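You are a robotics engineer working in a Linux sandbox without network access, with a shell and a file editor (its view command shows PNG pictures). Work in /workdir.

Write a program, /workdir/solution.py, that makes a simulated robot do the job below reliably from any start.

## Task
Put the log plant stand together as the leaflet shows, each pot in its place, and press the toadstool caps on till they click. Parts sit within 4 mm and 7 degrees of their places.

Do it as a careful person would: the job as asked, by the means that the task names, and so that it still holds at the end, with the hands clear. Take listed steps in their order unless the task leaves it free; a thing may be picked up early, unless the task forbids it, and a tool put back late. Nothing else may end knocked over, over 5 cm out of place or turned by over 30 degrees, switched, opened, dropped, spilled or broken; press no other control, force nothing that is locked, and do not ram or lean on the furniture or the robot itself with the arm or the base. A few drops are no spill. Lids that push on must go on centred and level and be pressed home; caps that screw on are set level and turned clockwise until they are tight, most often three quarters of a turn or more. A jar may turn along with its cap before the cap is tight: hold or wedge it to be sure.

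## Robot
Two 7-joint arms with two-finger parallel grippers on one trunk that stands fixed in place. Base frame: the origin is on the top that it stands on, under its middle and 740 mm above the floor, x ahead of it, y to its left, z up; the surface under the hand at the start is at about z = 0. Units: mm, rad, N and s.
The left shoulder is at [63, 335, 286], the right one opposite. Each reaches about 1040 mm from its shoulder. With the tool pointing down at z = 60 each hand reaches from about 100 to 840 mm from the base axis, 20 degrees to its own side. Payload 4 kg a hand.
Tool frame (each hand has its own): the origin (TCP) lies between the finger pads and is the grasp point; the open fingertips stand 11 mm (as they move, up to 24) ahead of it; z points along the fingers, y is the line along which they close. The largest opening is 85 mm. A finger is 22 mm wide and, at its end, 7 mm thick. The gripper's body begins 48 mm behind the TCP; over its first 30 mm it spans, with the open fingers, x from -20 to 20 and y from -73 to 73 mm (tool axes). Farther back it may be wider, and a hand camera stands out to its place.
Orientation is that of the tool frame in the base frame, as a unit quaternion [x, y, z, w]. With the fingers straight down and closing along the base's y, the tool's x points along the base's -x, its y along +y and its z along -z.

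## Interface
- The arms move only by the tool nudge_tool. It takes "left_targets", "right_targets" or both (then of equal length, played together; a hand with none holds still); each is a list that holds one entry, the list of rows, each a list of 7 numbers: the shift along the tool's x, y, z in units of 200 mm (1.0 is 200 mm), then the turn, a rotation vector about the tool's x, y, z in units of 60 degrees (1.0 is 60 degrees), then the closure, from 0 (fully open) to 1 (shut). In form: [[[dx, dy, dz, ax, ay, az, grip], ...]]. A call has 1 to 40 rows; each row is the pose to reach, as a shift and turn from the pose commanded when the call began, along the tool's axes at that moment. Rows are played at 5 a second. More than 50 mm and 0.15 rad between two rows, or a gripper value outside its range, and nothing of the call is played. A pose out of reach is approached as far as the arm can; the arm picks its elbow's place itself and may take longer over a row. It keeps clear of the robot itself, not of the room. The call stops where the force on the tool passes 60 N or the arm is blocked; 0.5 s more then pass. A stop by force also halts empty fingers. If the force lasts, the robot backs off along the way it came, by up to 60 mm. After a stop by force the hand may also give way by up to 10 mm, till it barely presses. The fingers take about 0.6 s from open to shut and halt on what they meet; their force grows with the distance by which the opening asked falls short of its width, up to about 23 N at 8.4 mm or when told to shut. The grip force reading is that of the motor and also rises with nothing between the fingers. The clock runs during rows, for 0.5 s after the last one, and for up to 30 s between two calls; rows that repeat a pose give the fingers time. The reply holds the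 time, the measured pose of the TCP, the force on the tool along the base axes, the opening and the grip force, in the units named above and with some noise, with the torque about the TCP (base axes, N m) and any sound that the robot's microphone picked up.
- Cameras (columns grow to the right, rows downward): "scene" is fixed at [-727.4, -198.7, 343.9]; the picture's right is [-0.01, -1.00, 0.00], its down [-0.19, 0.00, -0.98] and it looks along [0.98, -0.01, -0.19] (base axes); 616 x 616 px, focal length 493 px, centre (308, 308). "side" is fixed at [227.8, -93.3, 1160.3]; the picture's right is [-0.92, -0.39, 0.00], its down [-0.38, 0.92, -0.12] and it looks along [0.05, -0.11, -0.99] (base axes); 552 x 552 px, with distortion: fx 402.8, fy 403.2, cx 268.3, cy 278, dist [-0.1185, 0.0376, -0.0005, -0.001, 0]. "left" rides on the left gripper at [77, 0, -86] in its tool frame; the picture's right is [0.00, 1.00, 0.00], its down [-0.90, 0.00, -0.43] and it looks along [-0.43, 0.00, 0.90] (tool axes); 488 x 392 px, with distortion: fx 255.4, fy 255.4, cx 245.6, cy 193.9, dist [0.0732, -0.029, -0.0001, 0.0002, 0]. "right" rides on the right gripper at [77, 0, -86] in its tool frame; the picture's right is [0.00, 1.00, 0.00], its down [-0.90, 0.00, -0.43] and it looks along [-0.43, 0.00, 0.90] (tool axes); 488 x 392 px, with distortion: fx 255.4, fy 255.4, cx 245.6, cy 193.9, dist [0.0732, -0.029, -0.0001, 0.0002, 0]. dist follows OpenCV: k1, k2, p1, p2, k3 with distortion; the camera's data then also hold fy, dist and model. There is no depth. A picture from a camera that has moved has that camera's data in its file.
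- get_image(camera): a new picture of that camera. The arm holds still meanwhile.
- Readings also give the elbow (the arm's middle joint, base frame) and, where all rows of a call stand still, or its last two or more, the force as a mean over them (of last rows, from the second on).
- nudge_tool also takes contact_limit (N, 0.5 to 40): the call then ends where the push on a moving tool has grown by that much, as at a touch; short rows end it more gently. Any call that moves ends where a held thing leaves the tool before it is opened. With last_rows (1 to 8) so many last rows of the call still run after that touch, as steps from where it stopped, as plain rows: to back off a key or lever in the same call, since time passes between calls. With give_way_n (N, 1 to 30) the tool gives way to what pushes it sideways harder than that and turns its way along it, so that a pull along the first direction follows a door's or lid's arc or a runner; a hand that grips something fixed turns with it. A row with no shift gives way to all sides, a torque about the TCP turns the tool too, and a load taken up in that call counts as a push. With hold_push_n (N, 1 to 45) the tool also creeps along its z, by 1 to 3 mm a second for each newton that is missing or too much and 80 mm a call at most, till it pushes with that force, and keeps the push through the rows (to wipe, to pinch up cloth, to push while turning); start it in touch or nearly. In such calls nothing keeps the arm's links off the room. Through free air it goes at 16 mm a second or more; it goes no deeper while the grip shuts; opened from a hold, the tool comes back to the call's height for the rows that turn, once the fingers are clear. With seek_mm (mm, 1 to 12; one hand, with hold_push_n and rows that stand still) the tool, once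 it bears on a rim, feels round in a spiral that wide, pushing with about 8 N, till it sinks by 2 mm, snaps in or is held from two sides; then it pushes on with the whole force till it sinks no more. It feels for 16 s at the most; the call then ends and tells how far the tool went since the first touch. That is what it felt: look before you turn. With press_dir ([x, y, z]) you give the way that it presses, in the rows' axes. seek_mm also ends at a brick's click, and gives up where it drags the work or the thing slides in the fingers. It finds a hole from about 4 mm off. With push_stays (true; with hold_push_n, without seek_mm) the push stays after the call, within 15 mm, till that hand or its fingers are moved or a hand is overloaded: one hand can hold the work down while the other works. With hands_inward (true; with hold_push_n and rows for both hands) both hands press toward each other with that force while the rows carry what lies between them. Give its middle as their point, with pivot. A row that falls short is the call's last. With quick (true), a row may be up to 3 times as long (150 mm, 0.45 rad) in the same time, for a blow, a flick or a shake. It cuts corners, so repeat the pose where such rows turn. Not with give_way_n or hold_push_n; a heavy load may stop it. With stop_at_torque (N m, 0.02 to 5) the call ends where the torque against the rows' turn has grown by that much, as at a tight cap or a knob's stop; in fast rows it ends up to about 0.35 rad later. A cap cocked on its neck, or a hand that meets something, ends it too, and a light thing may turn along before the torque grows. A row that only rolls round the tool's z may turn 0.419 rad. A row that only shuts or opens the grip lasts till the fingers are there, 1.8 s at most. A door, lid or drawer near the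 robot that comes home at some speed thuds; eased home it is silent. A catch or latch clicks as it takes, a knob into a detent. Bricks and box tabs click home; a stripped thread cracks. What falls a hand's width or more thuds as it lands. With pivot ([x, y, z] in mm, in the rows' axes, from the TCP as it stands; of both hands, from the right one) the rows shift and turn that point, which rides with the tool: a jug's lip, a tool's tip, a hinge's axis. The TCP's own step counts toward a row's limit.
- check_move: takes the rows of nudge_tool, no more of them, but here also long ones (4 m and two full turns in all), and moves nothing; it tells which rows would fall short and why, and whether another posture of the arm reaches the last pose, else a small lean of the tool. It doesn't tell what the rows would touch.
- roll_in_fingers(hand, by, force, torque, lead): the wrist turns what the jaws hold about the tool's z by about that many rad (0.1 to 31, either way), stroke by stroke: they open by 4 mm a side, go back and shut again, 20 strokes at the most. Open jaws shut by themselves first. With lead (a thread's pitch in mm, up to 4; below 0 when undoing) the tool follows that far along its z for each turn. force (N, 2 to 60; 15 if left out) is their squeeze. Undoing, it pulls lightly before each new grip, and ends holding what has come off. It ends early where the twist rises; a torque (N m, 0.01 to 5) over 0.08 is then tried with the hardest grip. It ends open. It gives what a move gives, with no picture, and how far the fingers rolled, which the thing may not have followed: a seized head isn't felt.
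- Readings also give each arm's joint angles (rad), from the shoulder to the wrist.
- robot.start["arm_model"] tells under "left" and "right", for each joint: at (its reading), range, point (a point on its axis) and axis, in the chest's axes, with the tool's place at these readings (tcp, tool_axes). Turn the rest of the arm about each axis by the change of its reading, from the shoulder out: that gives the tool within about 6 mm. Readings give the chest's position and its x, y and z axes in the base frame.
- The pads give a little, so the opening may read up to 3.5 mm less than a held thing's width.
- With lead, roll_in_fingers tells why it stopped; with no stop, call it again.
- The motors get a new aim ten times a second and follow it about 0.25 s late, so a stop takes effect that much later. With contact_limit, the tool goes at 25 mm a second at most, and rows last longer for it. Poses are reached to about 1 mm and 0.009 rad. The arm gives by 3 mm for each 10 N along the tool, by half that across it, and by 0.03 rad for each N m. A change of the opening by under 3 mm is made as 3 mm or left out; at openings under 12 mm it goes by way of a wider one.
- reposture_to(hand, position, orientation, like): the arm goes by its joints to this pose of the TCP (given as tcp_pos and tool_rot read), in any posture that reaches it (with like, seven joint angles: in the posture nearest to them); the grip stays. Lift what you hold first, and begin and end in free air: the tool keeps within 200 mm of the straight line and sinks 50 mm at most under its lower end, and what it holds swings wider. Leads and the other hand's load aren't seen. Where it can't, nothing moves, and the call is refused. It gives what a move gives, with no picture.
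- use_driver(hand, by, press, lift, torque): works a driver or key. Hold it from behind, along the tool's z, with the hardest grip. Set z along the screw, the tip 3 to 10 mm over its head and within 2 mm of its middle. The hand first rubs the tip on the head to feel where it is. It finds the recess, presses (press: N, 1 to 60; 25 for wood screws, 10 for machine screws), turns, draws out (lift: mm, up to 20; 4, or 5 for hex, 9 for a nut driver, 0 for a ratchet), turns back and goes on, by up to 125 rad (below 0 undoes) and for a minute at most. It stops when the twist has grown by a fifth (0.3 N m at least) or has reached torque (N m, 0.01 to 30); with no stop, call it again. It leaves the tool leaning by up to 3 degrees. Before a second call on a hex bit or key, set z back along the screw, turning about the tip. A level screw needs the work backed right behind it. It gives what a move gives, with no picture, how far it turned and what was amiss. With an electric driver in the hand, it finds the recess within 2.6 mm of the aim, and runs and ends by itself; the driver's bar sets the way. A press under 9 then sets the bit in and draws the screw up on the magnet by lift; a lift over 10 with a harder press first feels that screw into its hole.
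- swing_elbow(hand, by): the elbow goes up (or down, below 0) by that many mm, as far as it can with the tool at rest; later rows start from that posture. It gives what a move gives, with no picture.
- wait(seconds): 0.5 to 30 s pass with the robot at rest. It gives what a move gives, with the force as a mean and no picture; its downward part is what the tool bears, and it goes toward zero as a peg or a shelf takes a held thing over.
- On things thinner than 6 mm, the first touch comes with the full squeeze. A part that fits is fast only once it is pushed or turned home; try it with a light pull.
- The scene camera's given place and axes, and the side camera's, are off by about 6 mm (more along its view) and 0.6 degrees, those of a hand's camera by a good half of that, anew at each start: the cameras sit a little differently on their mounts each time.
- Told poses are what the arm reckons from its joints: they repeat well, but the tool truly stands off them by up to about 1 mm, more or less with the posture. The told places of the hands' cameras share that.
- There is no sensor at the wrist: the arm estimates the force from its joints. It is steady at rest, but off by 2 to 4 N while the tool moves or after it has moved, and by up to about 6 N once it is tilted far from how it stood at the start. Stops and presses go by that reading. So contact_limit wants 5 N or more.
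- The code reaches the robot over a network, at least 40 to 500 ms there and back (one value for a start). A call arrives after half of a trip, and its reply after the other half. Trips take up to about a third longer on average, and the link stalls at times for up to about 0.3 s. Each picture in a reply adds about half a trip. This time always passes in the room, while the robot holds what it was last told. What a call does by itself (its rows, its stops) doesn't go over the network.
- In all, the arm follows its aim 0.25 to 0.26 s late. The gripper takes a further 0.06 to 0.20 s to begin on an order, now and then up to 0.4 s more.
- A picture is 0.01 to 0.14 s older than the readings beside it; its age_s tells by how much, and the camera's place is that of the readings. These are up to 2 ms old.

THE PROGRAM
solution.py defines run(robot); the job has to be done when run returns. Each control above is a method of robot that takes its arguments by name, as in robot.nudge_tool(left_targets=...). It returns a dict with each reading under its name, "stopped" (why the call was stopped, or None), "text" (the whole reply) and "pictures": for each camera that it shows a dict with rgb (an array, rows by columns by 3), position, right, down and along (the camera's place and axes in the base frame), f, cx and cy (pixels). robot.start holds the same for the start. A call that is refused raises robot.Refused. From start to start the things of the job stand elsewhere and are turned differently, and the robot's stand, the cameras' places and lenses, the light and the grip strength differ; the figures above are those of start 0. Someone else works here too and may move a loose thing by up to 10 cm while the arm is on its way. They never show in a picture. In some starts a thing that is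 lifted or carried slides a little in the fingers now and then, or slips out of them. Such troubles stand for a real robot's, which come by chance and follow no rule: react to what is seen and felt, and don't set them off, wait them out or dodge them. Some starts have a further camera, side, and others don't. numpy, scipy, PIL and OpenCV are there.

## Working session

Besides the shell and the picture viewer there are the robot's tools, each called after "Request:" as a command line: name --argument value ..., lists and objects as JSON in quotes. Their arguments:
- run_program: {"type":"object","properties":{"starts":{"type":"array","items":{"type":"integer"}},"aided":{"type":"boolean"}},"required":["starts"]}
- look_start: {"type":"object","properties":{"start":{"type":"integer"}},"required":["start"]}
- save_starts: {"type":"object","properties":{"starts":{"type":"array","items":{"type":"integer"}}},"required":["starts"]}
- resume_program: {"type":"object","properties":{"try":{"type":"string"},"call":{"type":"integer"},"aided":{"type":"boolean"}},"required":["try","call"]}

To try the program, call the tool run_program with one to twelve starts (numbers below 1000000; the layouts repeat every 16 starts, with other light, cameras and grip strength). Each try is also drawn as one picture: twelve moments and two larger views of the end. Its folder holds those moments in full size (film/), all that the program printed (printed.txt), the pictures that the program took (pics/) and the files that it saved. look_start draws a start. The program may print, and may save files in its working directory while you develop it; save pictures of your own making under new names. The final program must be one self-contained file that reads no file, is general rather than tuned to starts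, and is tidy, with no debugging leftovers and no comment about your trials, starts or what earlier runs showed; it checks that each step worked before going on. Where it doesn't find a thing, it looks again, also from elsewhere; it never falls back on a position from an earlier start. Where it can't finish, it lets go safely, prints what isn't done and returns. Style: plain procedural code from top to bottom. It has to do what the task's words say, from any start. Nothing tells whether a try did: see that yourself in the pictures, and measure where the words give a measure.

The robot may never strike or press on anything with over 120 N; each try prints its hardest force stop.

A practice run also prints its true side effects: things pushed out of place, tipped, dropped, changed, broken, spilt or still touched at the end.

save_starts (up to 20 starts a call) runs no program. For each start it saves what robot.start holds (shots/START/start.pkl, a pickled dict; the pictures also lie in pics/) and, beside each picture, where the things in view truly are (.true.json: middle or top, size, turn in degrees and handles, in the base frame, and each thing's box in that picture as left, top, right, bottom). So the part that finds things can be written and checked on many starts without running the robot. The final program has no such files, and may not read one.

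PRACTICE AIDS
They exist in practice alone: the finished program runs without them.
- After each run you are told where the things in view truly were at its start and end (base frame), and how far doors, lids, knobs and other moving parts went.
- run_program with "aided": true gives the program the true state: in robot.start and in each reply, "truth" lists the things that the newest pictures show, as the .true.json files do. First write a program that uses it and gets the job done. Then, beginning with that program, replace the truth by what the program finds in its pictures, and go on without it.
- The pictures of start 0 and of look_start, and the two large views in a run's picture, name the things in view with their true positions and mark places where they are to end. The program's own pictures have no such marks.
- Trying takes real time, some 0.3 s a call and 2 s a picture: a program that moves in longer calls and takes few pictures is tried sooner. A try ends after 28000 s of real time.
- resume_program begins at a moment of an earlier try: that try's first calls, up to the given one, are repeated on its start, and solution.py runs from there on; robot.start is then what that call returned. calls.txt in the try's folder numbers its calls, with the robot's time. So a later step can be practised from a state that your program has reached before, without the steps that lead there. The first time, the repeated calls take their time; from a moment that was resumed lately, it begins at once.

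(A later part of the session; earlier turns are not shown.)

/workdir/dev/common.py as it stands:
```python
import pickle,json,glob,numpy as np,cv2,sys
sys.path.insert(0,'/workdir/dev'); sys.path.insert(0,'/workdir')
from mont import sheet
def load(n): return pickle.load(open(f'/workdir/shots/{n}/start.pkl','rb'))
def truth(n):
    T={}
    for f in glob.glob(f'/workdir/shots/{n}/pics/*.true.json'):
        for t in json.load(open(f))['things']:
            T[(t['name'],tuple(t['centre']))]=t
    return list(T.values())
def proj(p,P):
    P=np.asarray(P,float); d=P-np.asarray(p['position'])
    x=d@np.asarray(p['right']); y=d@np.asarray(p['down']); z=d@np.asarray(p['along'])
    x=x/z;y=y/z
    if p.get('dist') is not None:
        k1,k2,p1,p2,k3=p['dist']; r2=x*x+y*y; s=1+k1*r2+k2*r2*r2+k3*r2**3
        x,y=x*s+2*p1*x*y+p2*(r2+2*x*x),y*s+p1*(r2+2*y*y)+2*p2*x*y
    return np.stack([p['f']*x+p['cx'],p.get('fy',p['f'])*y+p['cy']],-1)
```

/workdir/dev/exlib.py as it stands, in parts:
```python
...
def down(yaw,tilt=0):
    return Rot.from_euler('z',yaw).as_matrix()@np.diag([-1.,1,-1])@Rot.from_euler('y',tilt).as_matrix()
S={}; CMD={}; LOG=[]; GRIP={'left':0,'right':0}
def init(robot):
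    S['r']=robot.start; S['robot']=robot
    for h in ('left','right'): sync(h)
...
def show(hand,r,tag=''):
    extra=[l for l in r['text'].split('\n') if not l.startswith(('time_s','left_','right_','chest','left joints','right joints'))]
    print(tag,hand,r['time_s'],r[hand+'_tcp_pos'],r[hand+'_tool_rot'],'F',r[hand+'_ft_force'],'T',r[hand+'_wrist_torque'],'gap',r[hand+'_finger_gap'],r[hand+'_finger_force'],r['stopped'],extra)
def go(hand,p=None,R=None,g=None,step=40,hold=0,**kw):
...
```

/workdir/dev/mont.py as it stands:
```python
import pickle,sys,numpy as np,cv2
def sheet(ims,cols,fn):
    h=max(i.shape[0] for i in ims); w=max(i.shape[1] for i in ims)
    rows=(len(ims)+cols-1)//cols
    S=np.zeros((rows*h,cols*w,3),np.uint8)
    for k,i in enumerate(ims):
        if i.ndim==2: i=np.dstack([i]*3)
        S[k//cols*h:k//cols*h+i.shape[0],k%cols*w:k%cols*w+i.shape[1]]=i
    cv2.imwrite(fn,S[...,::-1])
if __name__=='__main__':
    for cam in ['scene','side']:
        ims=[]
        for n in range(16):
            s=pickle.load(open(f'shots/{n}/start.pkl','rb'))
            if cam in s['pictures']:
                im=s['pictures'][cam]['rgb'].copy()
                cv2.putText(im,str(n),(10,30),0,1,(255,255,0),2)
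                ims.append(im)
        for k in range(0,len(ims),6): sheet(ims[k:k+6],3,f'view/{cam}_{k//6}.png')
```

View /workdir/view/a.png

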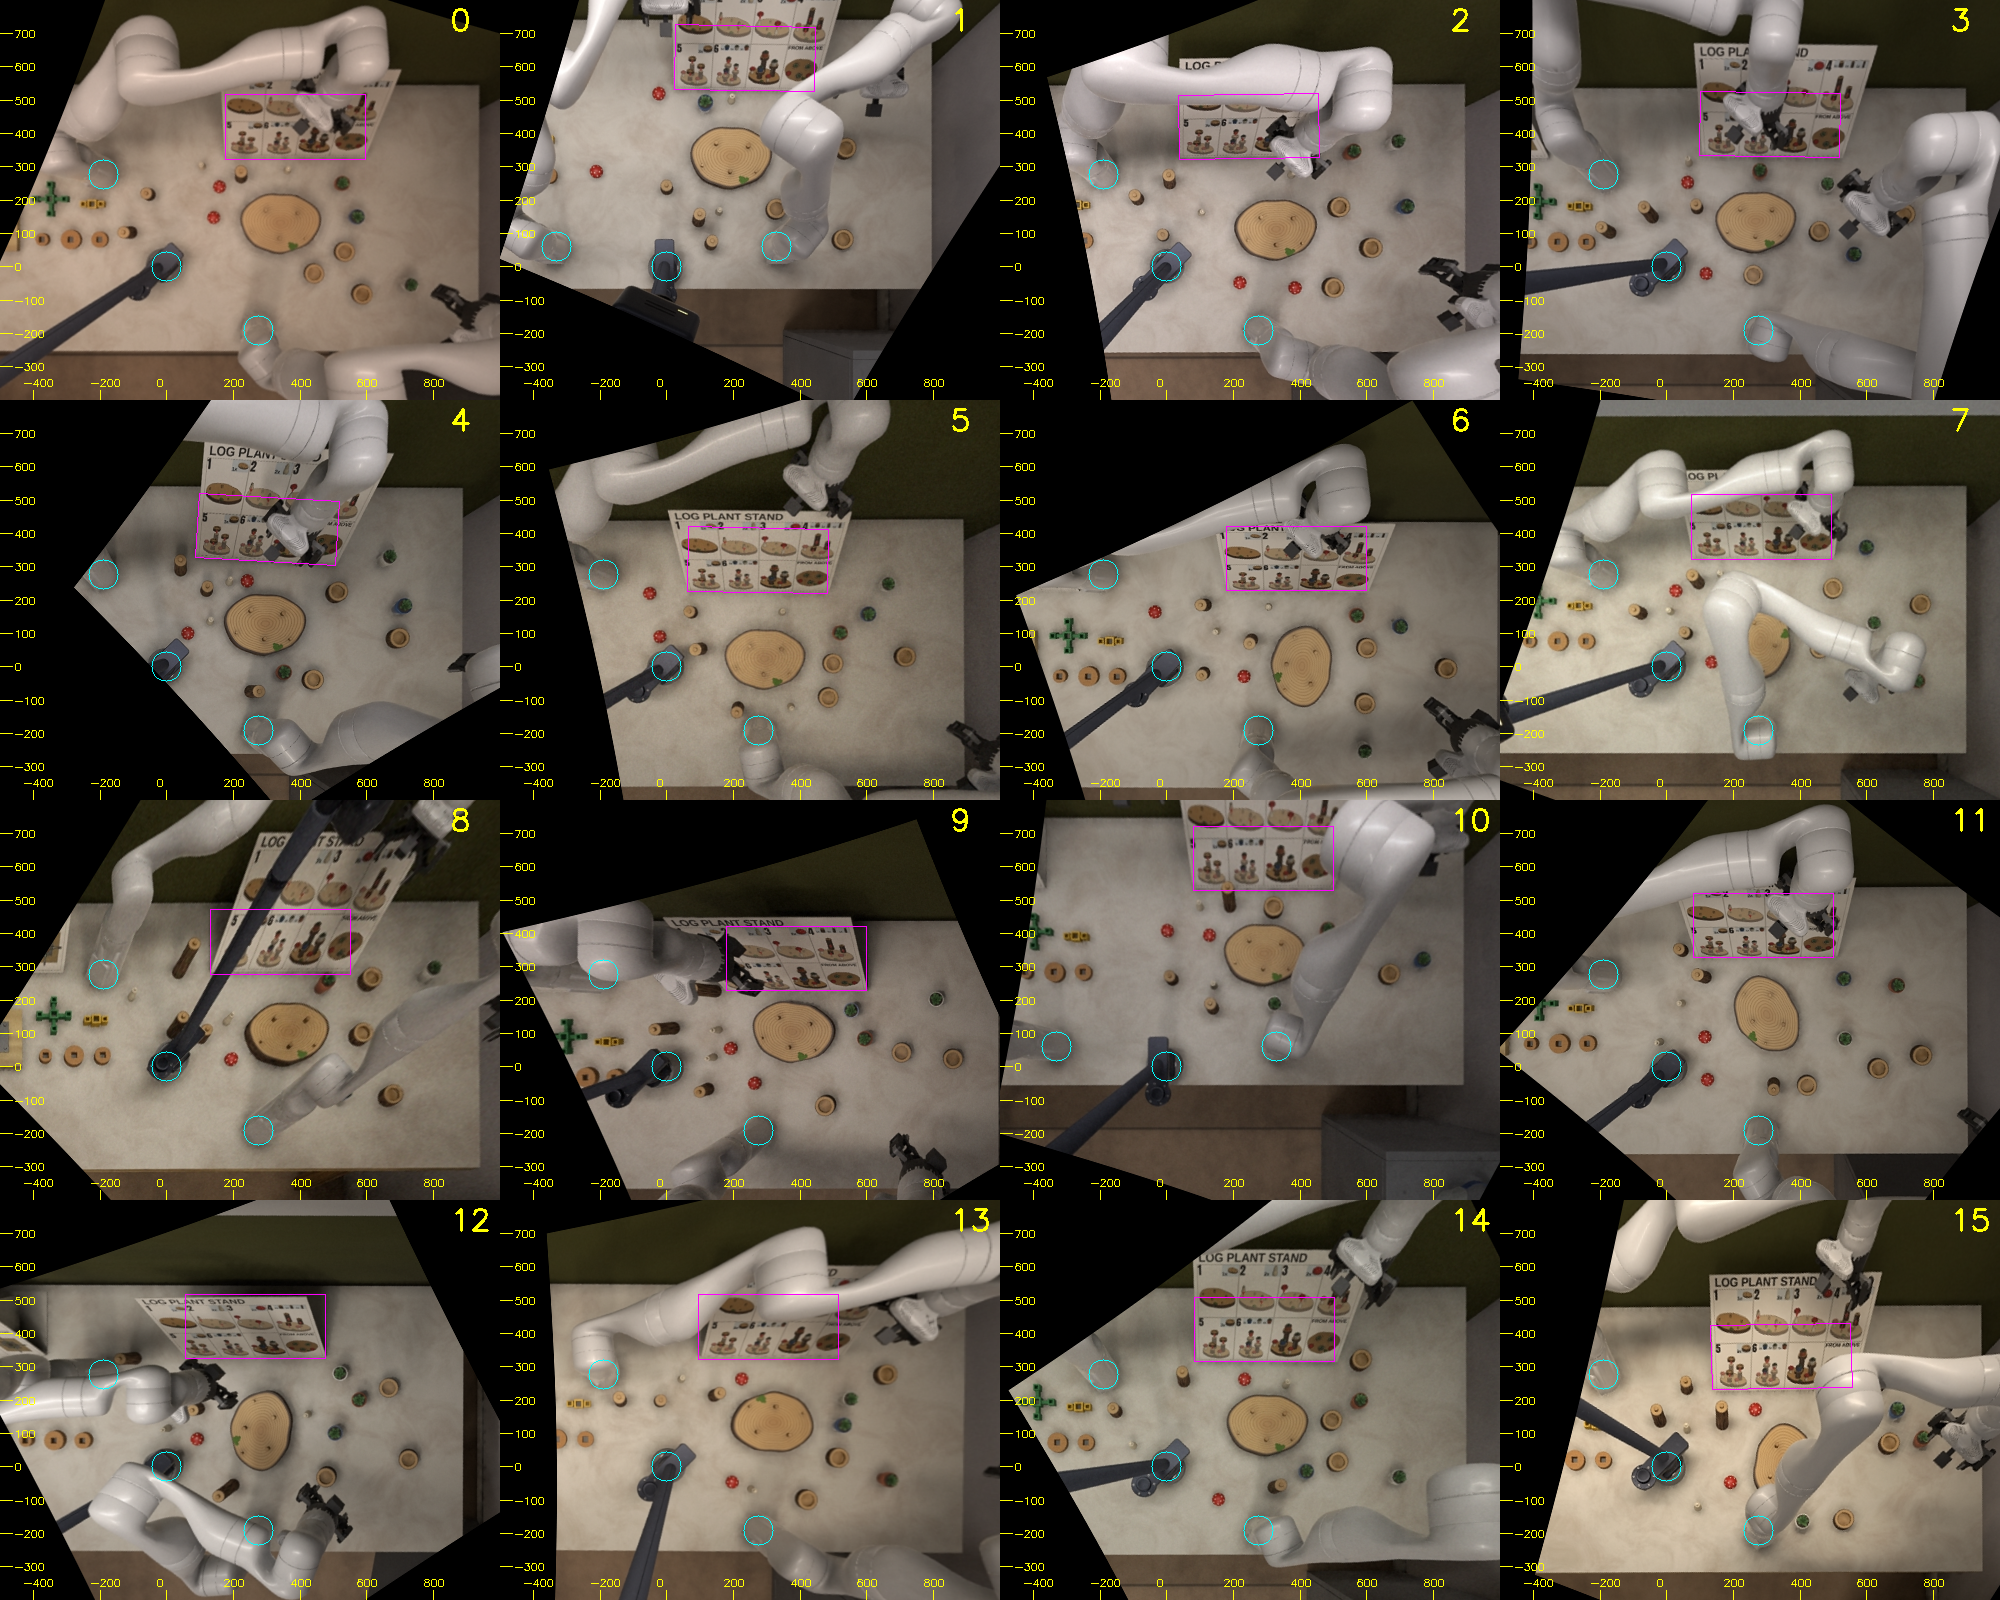

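```bash
cd /workdir
cat > dev/kin.py <<'E'
def skew(a):
    return np.array([[0,-a[2],a[1]],[a[2],0,-a[0]],[-a[1],a[0],0.]])
def load_arm(start,hand):
    m=start['arm_model'][hand]; o=np.array(start['chest position']); A=np.array(start['chest axes']).T
    ax=np.array(m['axis'])@A.T; ax/=np.linalg.norm(ax,axis=1,keepdims=True)
    K=np.array([skew(a) for a in ax])
    return dict(at=np.array(m['at']),lo=np.array(m['range'])[:,0],hi=np.array(m['range'])[:,1],pt=np.array(m['point'])@A.T+o,ax=ax,K=K,K2=K@K,
                tcp=A@m['tcp']+o,R=Rot.from_matrix(A@np.array(m['tool_axes']).T).as_matrix())
def fk(arm,q):
    q=np.atleast_2d(q); n=len(q); d=q-arm['at']
    M=np.tile(np.eye(3),(n,1,1)); t=np.zeros((n,3)); pts=np.empty((n,7,3)); axs=np.empty((n,7,3))
    for j in range(7):
        pts[:,j]=M@arm['pt'][j]+t; axs[:,j]=M@arm['ax'][j]
        M=M@(np.eye(3)+np.sin(d[:,j])[:,None,None]*arm['K'][j]+(1-np.cos(d[:,j]))[:,None,None]*arm['K2'][j])
        t=pts[:,j]-M@arm['pt'][j]
    return M@arm['tcp']+t,M@arm['R'],pts,axs
def ik(arm,q,p,R,iters=30,W=None):
    q=np.array(np.atleast_2d(q),float)
    for _ in range(iters):
        tp,tR,pts,axs=fk(arm,q)
        e=np.hstack([(p-tp)/300,Rot.from_matrix(R@tR.transpose(0,2,1)).as_rotvec()])
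        J=np.concatenate([np.cross(axs,tp[:,None]-pts)/300,axs],2)
        Jw=J if W is None else J*W[None,:,None]
        dq=(Jw@np.linalg.solve(J.transpose(0,2,1)@Jw+1e-4*np.eye(6),e[...,None]))[...,0]
        q=np.clip(q+dq*np.minimum(1,.4/np.abs(dq).max(1,keepdims=True).clip(1e-9)),arm['lo'],arm['hi'])
    return q,np.linalg.norm(e,axis=1)
E
cat > dev/e3.py <<'E'
def run(robot):
    init(robot); A={h:load_arm(robot.start,h) for h in ('left','right')}
    D=[]
    def rec(h,kind,a): D.append((h,kind,a,{k:v for k,v in S['r'].items() if k!='pictures'})); pickle.dump(D,open('D.pkl','wb'))
    rec('left','start',None)
    for p,R in [([400,250,400],down(0.)),([300,400,400],down(0.)),([300,400,150],down(0.)),([300,400,400],down(1.)),([300,500,400],down(1.))]:
        go('left',p,R); rec('left','go',(p,R))
    for p,R in [([380,-446,400],down(0.)),([380,-200,350],down(0.)),([250,0,350],down(0.)),([250,0,150],down(0.)),([250,0,350],down(0.)),([250,0,350],down(1.)),([250,0,350],down(1.,.4)),([330,-400,350],down(1.,.4)),([330,-400,350],down(0)),([330,-400,120],down(0)),([330,-400,350],down(0)),([200,-600,350],down(0)),([200,-600,100],down(0)),([200,-600,350],down(0)),([380,-446,400],down(0.))]:
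        go('right',p,R); rec('right','go',(p,R))
    for by in (-60,60):
        S['r']=robot.swing_elbow(hand='right',by=by); show('right',S['r'],'swing'); rec('right','swing',by)
    for p,R,dq in [([380,-446,400],down(0.),[.5,0,0,0,0,0,0]),([350,-250,330],down(0.5),[0]*7),([250,0,330],down(0.5),[-.5,0,0,0,0,0,0]),([250,0,330],down(1.5),[0]*7),([250,-20,330],down(1.5),[0]*7),([350,-400,330],down(0),[0]*7)]:
        q,e=ik(A['right'],np.array(S['r']['right_joint angles'])+dq,np.array(p),R)
        t=time.time()
        S['r']=robot.reposture_to(hand='right',position=p,orientation=Rot.from_matrix(R).as_quat().tolist(),like=q[0].tolist()); show('right',S['r'],'rep'); rec('right','rep',(p,R,q[0]))
        print(time.time()-t)
        CMD['right']=(np.array(p,float),R); go('right',hold=2); rec('right','go',(p,R))
    print('\n'*3000)
E
cat dev/exlib.py dev/kin.py dev/e3.py > solution.py
```

```text
(no output)
```

Request:
run_program --starts '[1]'

```text
start 1: the program ran to its end; ended at 76 s after 34 calls; force stops 0; side effects: none; picture: runs/005_start1/film.png
truly, at the start (base frame, mm): trunk slab middle [322.0, -192.0, 22.0], turned -90.0 degrees; tall log middle [142.0, -97.0, 60.0], turned -47.0 degrees; log saucer middle [174.0, -324.0, 11.0], turned 79.0 degrees; orange pot middle [340.0, -400.0, 25.0], turned 70.0 degrees; medium log middle [73.0, -133.0, 42.0], turned -102.0 degrees; log saucer middle [84.0, -521.0, 11.0], turned -117.0 degrees; white pot middle [173.0, -434.0, 25.0], turned 158.0 degrees; short log middle [237.0, -3.0, 25.0], turned -48.0 degrees; log saucer middle [352.0, -529.0, 11.0], turned -73.0 degrees; blue pot middle [479.0, -116.0, 25.0], turned 122.0 degrees; toadstool stalk middle [497.0, -194.0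, 22.0], turned -76.0 degrees; toadstool stalk middle [168.0, -157.0, 22.0], turned -11.0 degrees; toadstool cap middle [287.0, 206.0, 10.0], turned 177.0 degrees; toadstool cap middle [518.0, 20.0, 10.0], turned 98.0 degrees; plant stand leaflet middle [625.0, -235.0, 133.0], turned -91.0 degrees
truly, at the end (base frame, mm): trunk slab middle [322.0, -192.0, 22.0], turned -90.0 degrees; tall log middle [142.0, -97.0, 60.0], turned -47.0 degrees; log saucer middle [174.0, -324.0, 11.0], turned 79.0 degrees; orange pot middle [340.0, -400.0, 25.0], turned 70.0 degrees; medium log middle [73.0, -133.0, 42.0], turned -102.0 degrees; log saucer middle [84.0, -521.0, 11.0], turned -117.0 degrees; white pot middle [173.0, -434.0, 25.0], turned 158.0 degrees; short log middle [237.0, -3.0, 25.0], turned -48.0 degrees; log saucer middle [352.0, -529.0, 11.0], turned -73.0 degrees; blue pot middle [479.0, -116.0, 25.0], turned 122.0 degrees; toadstool stalk middle [497.0, -194.0, 22.0], turned -76.0 degrees; toadstool stalk middle [168.0, -157.0, 22.0], turned -11.0 degrees; toadstool cap middle [287.0, 206.0, 10.0], turned 177.0 degrees; toadstool cap middle [518.0, 20.0, 10.0], turned 98.0 degrees; plant stand leaflet middle [625.0, -235.0, 133.0], turned -91.0 degrees; two-way hub middle [380.0, 365.0, 10.0], turned -90.0 degrees
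```

```bash
cd /workdir; grep -v '^$' runs/005_start1/printed.txt | grep -v '^go' | cut -c1-250; cat dev/exlib.py dev/kin.py > dev/xl.py; python3 - <<'E'
import sys; sys.path.insert(0,'dev')
from common import *
from xl import *
np.set_printoptions(precision=2,suppress=True,linewidth=200)
s=load(1); A={h:load_arm(s,h) for h in ('left','right')}
D=pickle.load(open('runs/005_start1/D.pkl','rb'))
prev=D[0][3]
for h,kind,a,r in D[1:]:
    q0=np.array(prev[h+'_joint angles']); q1=np.array(r[h+'_joint angles'])
    tp,tR,pts,_=fk(A[h],q1)
    err=tp[0]-r[h+'_tcp_pos']
    if kind=='go':
        p0,R0,_,_=fk(A[h],q0); q=q0
        w=Rot.from_matrix(R0[0].T@a[1]).as_rotvec()
        for t in np.linspace(0,1,30): q,e=ik(A[h],q,p0[0]+t*(np.array(a[0])-p0[0]),R0[0]@Rot.from_rotvec(t*w).as_matrix(),4)
        print(h[0],a[0],'q',q1,'pinv diff',q1-q[0],'elb diff',pts[0,3]-fk(A[h],q)[2][0,3],'fkerr',err,round(r['time_s']-prev['time_s'],1))
    elif kind=='rep': print('rep',a[0],q1,q1-a[2],'maxdq',np.abs(q1-q0).max().round(2),round(r['time_s']-prev['time_s'],1))
    else: print(kind,a,q1)
    prev=r
E
```

```text
swing right 50.5 [386.6, -453.2, 401.3] [-0.002, 1.0, 0.002, 0.003] F [1.4, -0.3, 0.1] T [-0.01, 0.21, -0.04] gap 85.3 0.0 None ['right hand out of reach, approached as far as the arm can: row 1']
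swing right 52.0 [386.7, -453.1, 401.5] [-0.002, 1.0, 0.002, 0.003] F [0.7, -0.7, -0.4] T [0.09, 0.13, -0.06] gap 85.3 0.2 None ['right hand out of reach, approached as far as the arm can: row 1']
rep right 53.2 [379.9, -446.4, 400.7] [-0.001, 1.0, 0.002, -0.001] F [1.9, 0.8, -0.1] T [-0.21, 0.2, -0.01] gap 85.3 0.0 None []
0.8978736400604248
rep right 57.4 [350.1, -250.3, 329.9] [-0.246, 0.969, -0.001, -0.001] F [0.8, 2.1, -1.0] T [-0.34, 0.04, 0.0] gap 85.3 0.1 None []
1.7121045589447021
rep right 61.9 [249.7, 0.2, 330.5] [-0.249, 0.968, -0.001, 0.0] F [0.7, -0.5, 0.4] T [0.08, 0.13, -0.01] gap 85.3 0.0 None []
1.7057075500488281
rep right 66.6 [249.6, -0.6, 330.0] [-0.681, 0.732, 0.001, 0.0] F [1.1, 0.6, -0.6] T [-0.08, 0.1, 0.02] gap 85.3 0.2 None []
2.8523402214050293
rep right 69.4 [249.5, -20.2, 330.1] [-0.681, 0.733, 0.001, 0.0] F [2.2, -0.8, -1.4] T [0.06, 0.41, 0.06] gap 85.3 0.1 None []
1.1631524562835693
rep right 74.3 [349.7, -400.5, 330.3] [0.0, 1.0, 0.001, 0.002] F [1.0, 0.7, -0.6] T [-0.18, 0.14, 0.09] gap 85.3 0.0 None []
1.7993049621582031
l [400, 250, 400] q [ 0.24  0.08  0.02  1.47 -0.    1.58  2.92] pinv diff [-0.04  0.   -0.05 -0.    0.    0.   -0.  ] elb diff [ 0.96  1.33 -0.07] fkerr [ 0.05 -0.16  0.01] 3.1
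l [300, 400, 400] q [ 0.94 -0.33  0.85  1.72  0.24  1.64  3.04] pinv diff [ 0.08 -0.03  0.04  0.    0.03  0.01 -0.02] elb diff [ 1.63 15.38 -3.67] fkerr [-0.07  0.33  0.  ] 2.8
l [300, 400, 150] q [ 1.67 -0.56  1.57  2.36  0.73  0.92  2.55] pinv diff [-0.05 -0.26 -0.27 -0.    0.29  0.18 -0.4 ] elb diff [  2.49  99.97 -43.93] fkerr [ 0.24 -0.41 -0.36] 3.0
l [300, 400, 400] q [ 0.98 -0.35  0.85  1.72  0.26  1.65  2.01] pinv diff [-0.01  0.   -0.01  0.   -0.   -0.    0.01] elb diff [-1.45 -1.26  0.12] fkerr [-0.44  0.02 -0.09] 2.5
l [300, 500, 400] q [ 1.04 -0.4   1.15  1.63  0.36  1.67  2.26] pinv diff [-0.    0.    0.01 -0.   -0.   -0.    0.01] elb diff [ 0.22 -1.78  0.69] fkerr [ 0.38  0.27 -0.21] 1.6
r [380, -446, 400] q [ 0.93  0.28  1.68  1.53 -0.28  1.64 -2.4 ] pinv diff [ 0.    0.    0.01  0.   -0.   -0.    0.  ] elb diff [ 0.41  1.18 -0.34] fkerr [-0.24  0.3   0.35] 1.5
r [380, -200, 350] q [ 1.51  0.6   1.9   1.66 -0.56  1.68 -2.76] pinv diff [-0.   -0.   -0.01 -0.    0.01 -0.   -0.01] elb diff [ 0.19 -1.68  1.16] fkerr [-0.66  0.07 -0.37] 3.1
r [250, 0, 350] q [ 1.87  0.98  2.17  1.57 -0.88  2.05 -3.07] pinv diff [-0.   -0.   -0.    0.01  0.01  0.01 -0.01] elb diff [ 1.52 -0.73  1.67] fkerr [-0.33  0.35  0.19] 2.1
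r [250, 0, 150] q [ 1.85  1.04  2.17  1.66 -0.92  2.03 -3.02] pinv diff [-0.03 -0.26  0.21 -0.33  0.23  0.23 -0.09] elb diff [ 23.79 -36.02  99.85] fkerr [-0.2  -0.22  0.15] 1.8
r [250, 0, 350] q [ 1.87  0.97  2.17  1.57 -0.87  2.05 -3.06] pinv diff [-0.   -0.02 -0.    0.01  0.02  0.01 -0.01] elb diff [ 1.93 -3.32  5.62] fkerr [ 0.05 -0.33 -0.07] 1.1
r [250, 0, 350] q [ 1.92  0.89  2.08  1.57 -0.82  1.96 -2.15] pinv diff [-0.07  0.1   0.12  0.   -0.07  0.11  0.14] elb diff [ 12.08  33.11 -31.01] fkerr [-0.25 -0.04 -0.02] 2.5
r [250, 0, 350] q [ 1.68  0.73  1.42  1.24 -0.5   2.05 -2.5 ] pinv diff [-0.01 -0.03 -0.04  0.01  0.04  0.01 -0.01] elb diff [ 2.84 -9.78  9.56] fkerr [-0.43  0.17 -0.19] 1.8
r [330, -400, 350] q [ 1.3   0.27  1.56  1.74  0.1   1.52 -1.87] pinv diff [-0.06  0.02 -0.01 -0.02 -0.02 -0.01  0.05] elb diff [ 7.99  4.89 -2.1 ] fkerr [ 0.38 -0.4   0.41] 3.8
r [330, -400, 350] q [ 1.34  0.34  2.08  1.8  -0.3   1.51 -2.35] pinv diff [-0.04 -0.02 -0.04 -0.02  0.   -0.01  0.01] elb diff [ 3.72 -8.02  2.5 ] fkerr [0.26 0.25 0.18] 3.5
r [330, -400, 120] q [ 0.64  0.48  1.24  2.31 -0.67  0.78 -2.07] pinv diff [-0.04 -0.   -0.03 -0.02  0.01  0.01  0.  ] elb diff [ 3.99 -7.99  0.71] fkerr [-0.43  0.11  0.07] 2.1
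r [330, -400, 350] q [ 1.38  0.32  2.09  1.8  -0.28  1.5  -2.39] pinv diff [-0.03 -0.02 -0.04 -0.01  0.01 -0.01 -0.01] elb diff [ 2.43 -9.63  3.05] fkerr [-0.32  0.15 -0.24] 2.1
r [200, -600, 350] q [ 1.19  0.02  2.36  1.73 -0.02  1.42 -1.97] pinv diff [-0.07 -0.03 -0.1  -0.02  0.01 -0.   -0.03] elb diff [ -4.03 -13.49   0.56] fkerr [-0.27 -0.29 -0.13] 2.8
r [200, -600, 100] q [ 1.52 -0.42  2.55  2.25  0.42  0.58 -2.43] pinv diff [ 0.03 -0.01  0.03 -0.03 -0.03  0.01  0.03] elb diff [ 5.35 -3.77 -1.72] fkerr [-0.11 -0.53  0.11] 3.1
r [200, -600, 350] q [ 1.11  0.03  2.29  1.74 -0.03  1.42 -1.96] pinv diff [-0.1  -0.03 -0.12 -0.02  0.01 -0.   -0.03] elb diff [ -3.65 -11.9    0.55] fkerr [-0.35  0.38  0.01] 2.3
r [380, -446, 400] q [ 1.68 -0.14  1.93  1.5   0.13  1.59 -2.88] pinv diff [ 0.14  0.01  0.17 -0.02 -0.02 -0.    0.04] elb diff [8.17 4.65 0.32] fkerr [0.18 0.07 0.02] 2.3
swing -60 [ 1.57 -0.24  1.68  1.5   0.23  1.61 -3.02]
swing 60 [ 1.6  -0.19  1.77  1.5   0.18  1.6  -2.96]
rep [380, -446, 400] [ 1.55 -0.16  1.75  1.52  0.15  1.59 -2.94] [ 0.01 -0.01  0.   -0.01  0.    0.01 -0.  ] maxdq 0.05 1.2
r [380, -446, 400] q [ 1.55 -0.16  1.75  1.52  0.15  1.59 -2.94] pinv diff [ 0.01 -0.01  0.   -0.01  0.01  0.01 -0.  ] elb diff [ 0.53 -3.44 -0.5 ] fkerr [ 0.29 -0.43  0.12] 1.6
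rep [350, -250, 330] [ 1.48 -0.1   1.13  1.83  0.09  1.36 -3.01] [-0.13  0.04 -0.09 -0.   -0.04 -0.    0.04] maxdq 0.62 2.6
r [350, -250, 330] q [ 1.48 -0.1   1.13  1.83  0.09  1.36 -3.01] pinv diff [ 0.  0.  0. -0.  0.  0. -0.] elb diff [0.03 0.15 0.01] fkerr [-0.61 -0.04  0.04] 1.5
rep [250, 0, 330] [ 2.08  0.55  1.66  1.62 -0.54  1.57 -3.04] [ 0.    0.04  0.04 -0.   -0.03  0.03  0.01] maxdq 0.64 3.0
r [250, 0, 330] q [ 2.08  0.54  1.66  1.62 -0.54  1.57 -3.04] pinv diff [ 0. -0. -0. -0.  0.  0.  0.] elb diff [ 0.37 -0.92  0.62] fkerr [-0.02  0.14  0.12] 1.5
rep [250, 0, 330] [ 2.03  0.35  1.36  1.62 -0.34  1.45 -2.28] [-0. -0. -0.  0.  0. -0. -0.] maxdq 0.76 3.2
r [250, 0, 330] q [ 2.03  0.35  1.36  1.62 -0.34  1.45 -2.28] pinv diff [ 0. -0.  0.  0.  0.  0. -0.] elb diff [ 0.08 -0.2   0.08] fkerr [-0.03 -0.05 -0.33] 1.5
rep [250, -20, 330] [ 2.08  0.28  1.38  1.67 -0.28  1.42 -2.3 ] [-0.01 -0.01 -0.02  0.    0.01 -0.   -0.02] maxdq 0.07 1.3
r [250, -20, 330] q [ 2.08  0.29  1.38  1.67 -0.28  1.42 -2.3 ] pinv diff [ 0.  0.  0.  0. -0.  0. -0.] elb diff [-0.11  0.19 -0.07] fkerr [-0.17 -0.2  -0.07] 1.5
rep [350, -400, 330] [ 1.84  0.09  2.24  1.83 -0.07  1.36 -2.73] [-0.16  0.02 -0.13  0.   -0.03  0.    0.04] maxdq 0.86 3.4
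r [350, -400, 330] q [ 1.84  0.09  2.23  1.83 -0.07  1.36 -2.73] pinv diff [-0.    0.    0.01  0.   -0.01 -0.    0.01] elb diff [-0.37  1.79 -0.18] fkerr [-0.62  0.19 -0.41] 1.5
```

```bash
cd /workdir
python3 - <<'E'
import sys; sys.path.insert(0,'dev')
from common import *
def ortho(p,o,a,b,ra,rb,s=1.5):
    u=np.arange(ra[0],ra[1],1/s); v=np.arange(rb[1],rb[0],-1/s)
    P=np.array(o)+u[None,:,None]*np.array(a)+v[:,None,None]*np.array(b)
    uv=proj(p,P).astype(np.float32); im=cv2.remap(p['rgb'],uv[...,0],uv[...,1],cv2.INTER_CUBIC)
    im=(255*(im/255.)**.6).astype(np.uint8)
    st=50 if s>1 else 100
    for x in range(ra[0],ra[1],st):
        X=int((x-ra[0])*s); im[::3,X]=(255,255,0); cv2.putText(im,str(x),(X+2,im.shape[0]-4),0,.4,(255,0,0),1)
    for y in range(rb[0],rb[1],st):
        Y=min(int((rb[1]-y)*s),im.shape[0]-1); im[Y,::3]=(255,255,0); cv2.putText(im,str(y),(2,Y-2),0,.4,(255,0,0),1)
    return im
ims=[]
ims.append(ortho(load(10)['pictures']['scene'],(0,0,0),(1,0,0),(0,0,1),(-150,150),(-50,350)))
ims.append(ortho(load(11)['pictures']['scene'],(0,0,0),(0,1,0),(0,0,1),(-150,150),(-50,350)))
ims.append(ortho(load(1)['pictures']['side'],(0,0,100),(1,0,0),(0,1,0),(-150,150),(-200,200)))
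ims.append(ortho(load(4)['pictures']['scene'],(0,0,0),(0,1,0),(0,0,1),(-400,400),(0,1100),.54))
s=load(1); ims.append(ortho(s['pictures']['scene'],s['right_tcp_pos'],(1,0,0),(0,0,1),(-150,150),(-50,350)))
s=load(2); ims.append(ortho(s['pictures']['scene'],s['left_tcp_pos'],(0,1,0),(0,0,1),(-150,150),(-50,350)))
s=load(10); ims.append(ortho(s['pictures']['scene'],s['right_tcp_pos'],(1,0,0),(0,0,1),(-150,150),(-50,350)))
ims.append(ortho(load(8)['pictures']['side'],(0,0,0),(1,0,0),(0,0,1),(-400,400),(0,1100),.54))
print(load(8)['pictures']['side']['position'])
sheet(ims,4,'view/a.png')
E
```

```text
[-948.8 -156.8 1450.3]
```

View /workdir/view/a.png

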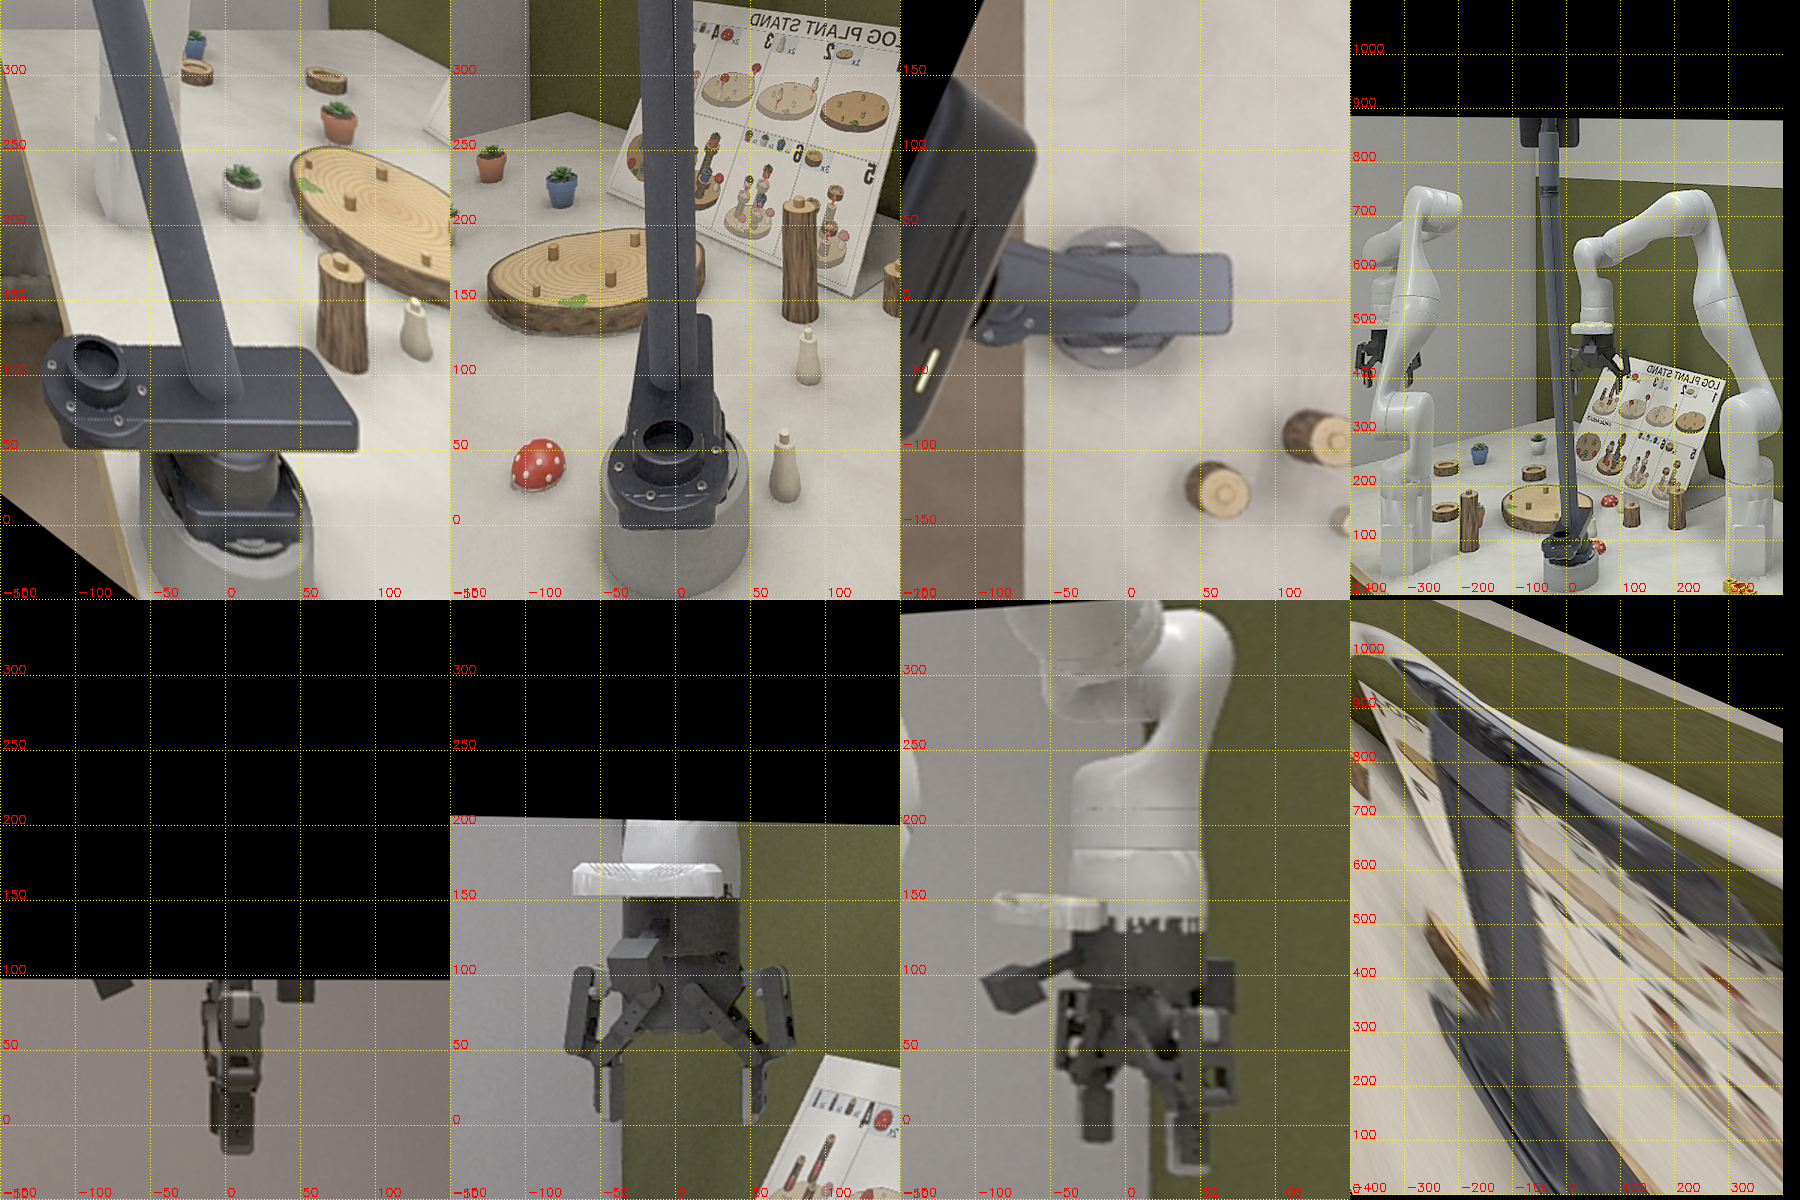

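```bash
cd /workdir
cat > dev/cal1.py <<'E'
import sys; sys.path.insert(0,'dev')
from common import *
from scipy.spatial.transform import Rotation as Rot
from scipy.optimize import least_squares
from scipy.ndimage import map_coordinates, gaussian_filter
def fix(p,c):
    M=np.array([p['right'],p['down'],p['along']]).T; M=Rot.from_matrix(M).as_matrix()
    M2=M@Rot.from_rotvec(np.array(c[3:6])/100).as_matrix()
    q=dict(p); q['position']=np.array(p['position'])+M@c[:3]; q['right'],q['down'],q['along']=M2.T
    return q
def plane(p,pose,h,u,v):
    a=pose[2]; P=np.stack([pose[0]+u*np.cos(a)-v*np.sin(a),pose[1]+u*np.sin(a)+v*np.cos(a),u*0+h],-1)
    return proj(p,P)
if __name__=='__main__':
    L=pickle.load(open('runs/003_start0/log.pkl','rb'))
    pics=[L[i]['pic'] for i in (0,1,2,3)]
    pose=(328,-155,np.radians(-45))
    u,v=np.meshgrid(np.arange(-130,130,.5),np.arange(100,-100,-.5))
    def warp(c,h):
        return [cv2.remap(p['rgb'],*np.moveaxis(plane(fix(p,c),pose,h,u,v).astype(np.float32),-1,0),cv2.INTER_CUBIC) for p in pics]
    W=warp(np.zeros(6),28)
    sheet([(255*(w/255.)**.7).astype(np.uint8) for w in W],2,'view/a.png')
E
python3 dev/cal1.py
```

```text
(no output)
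```

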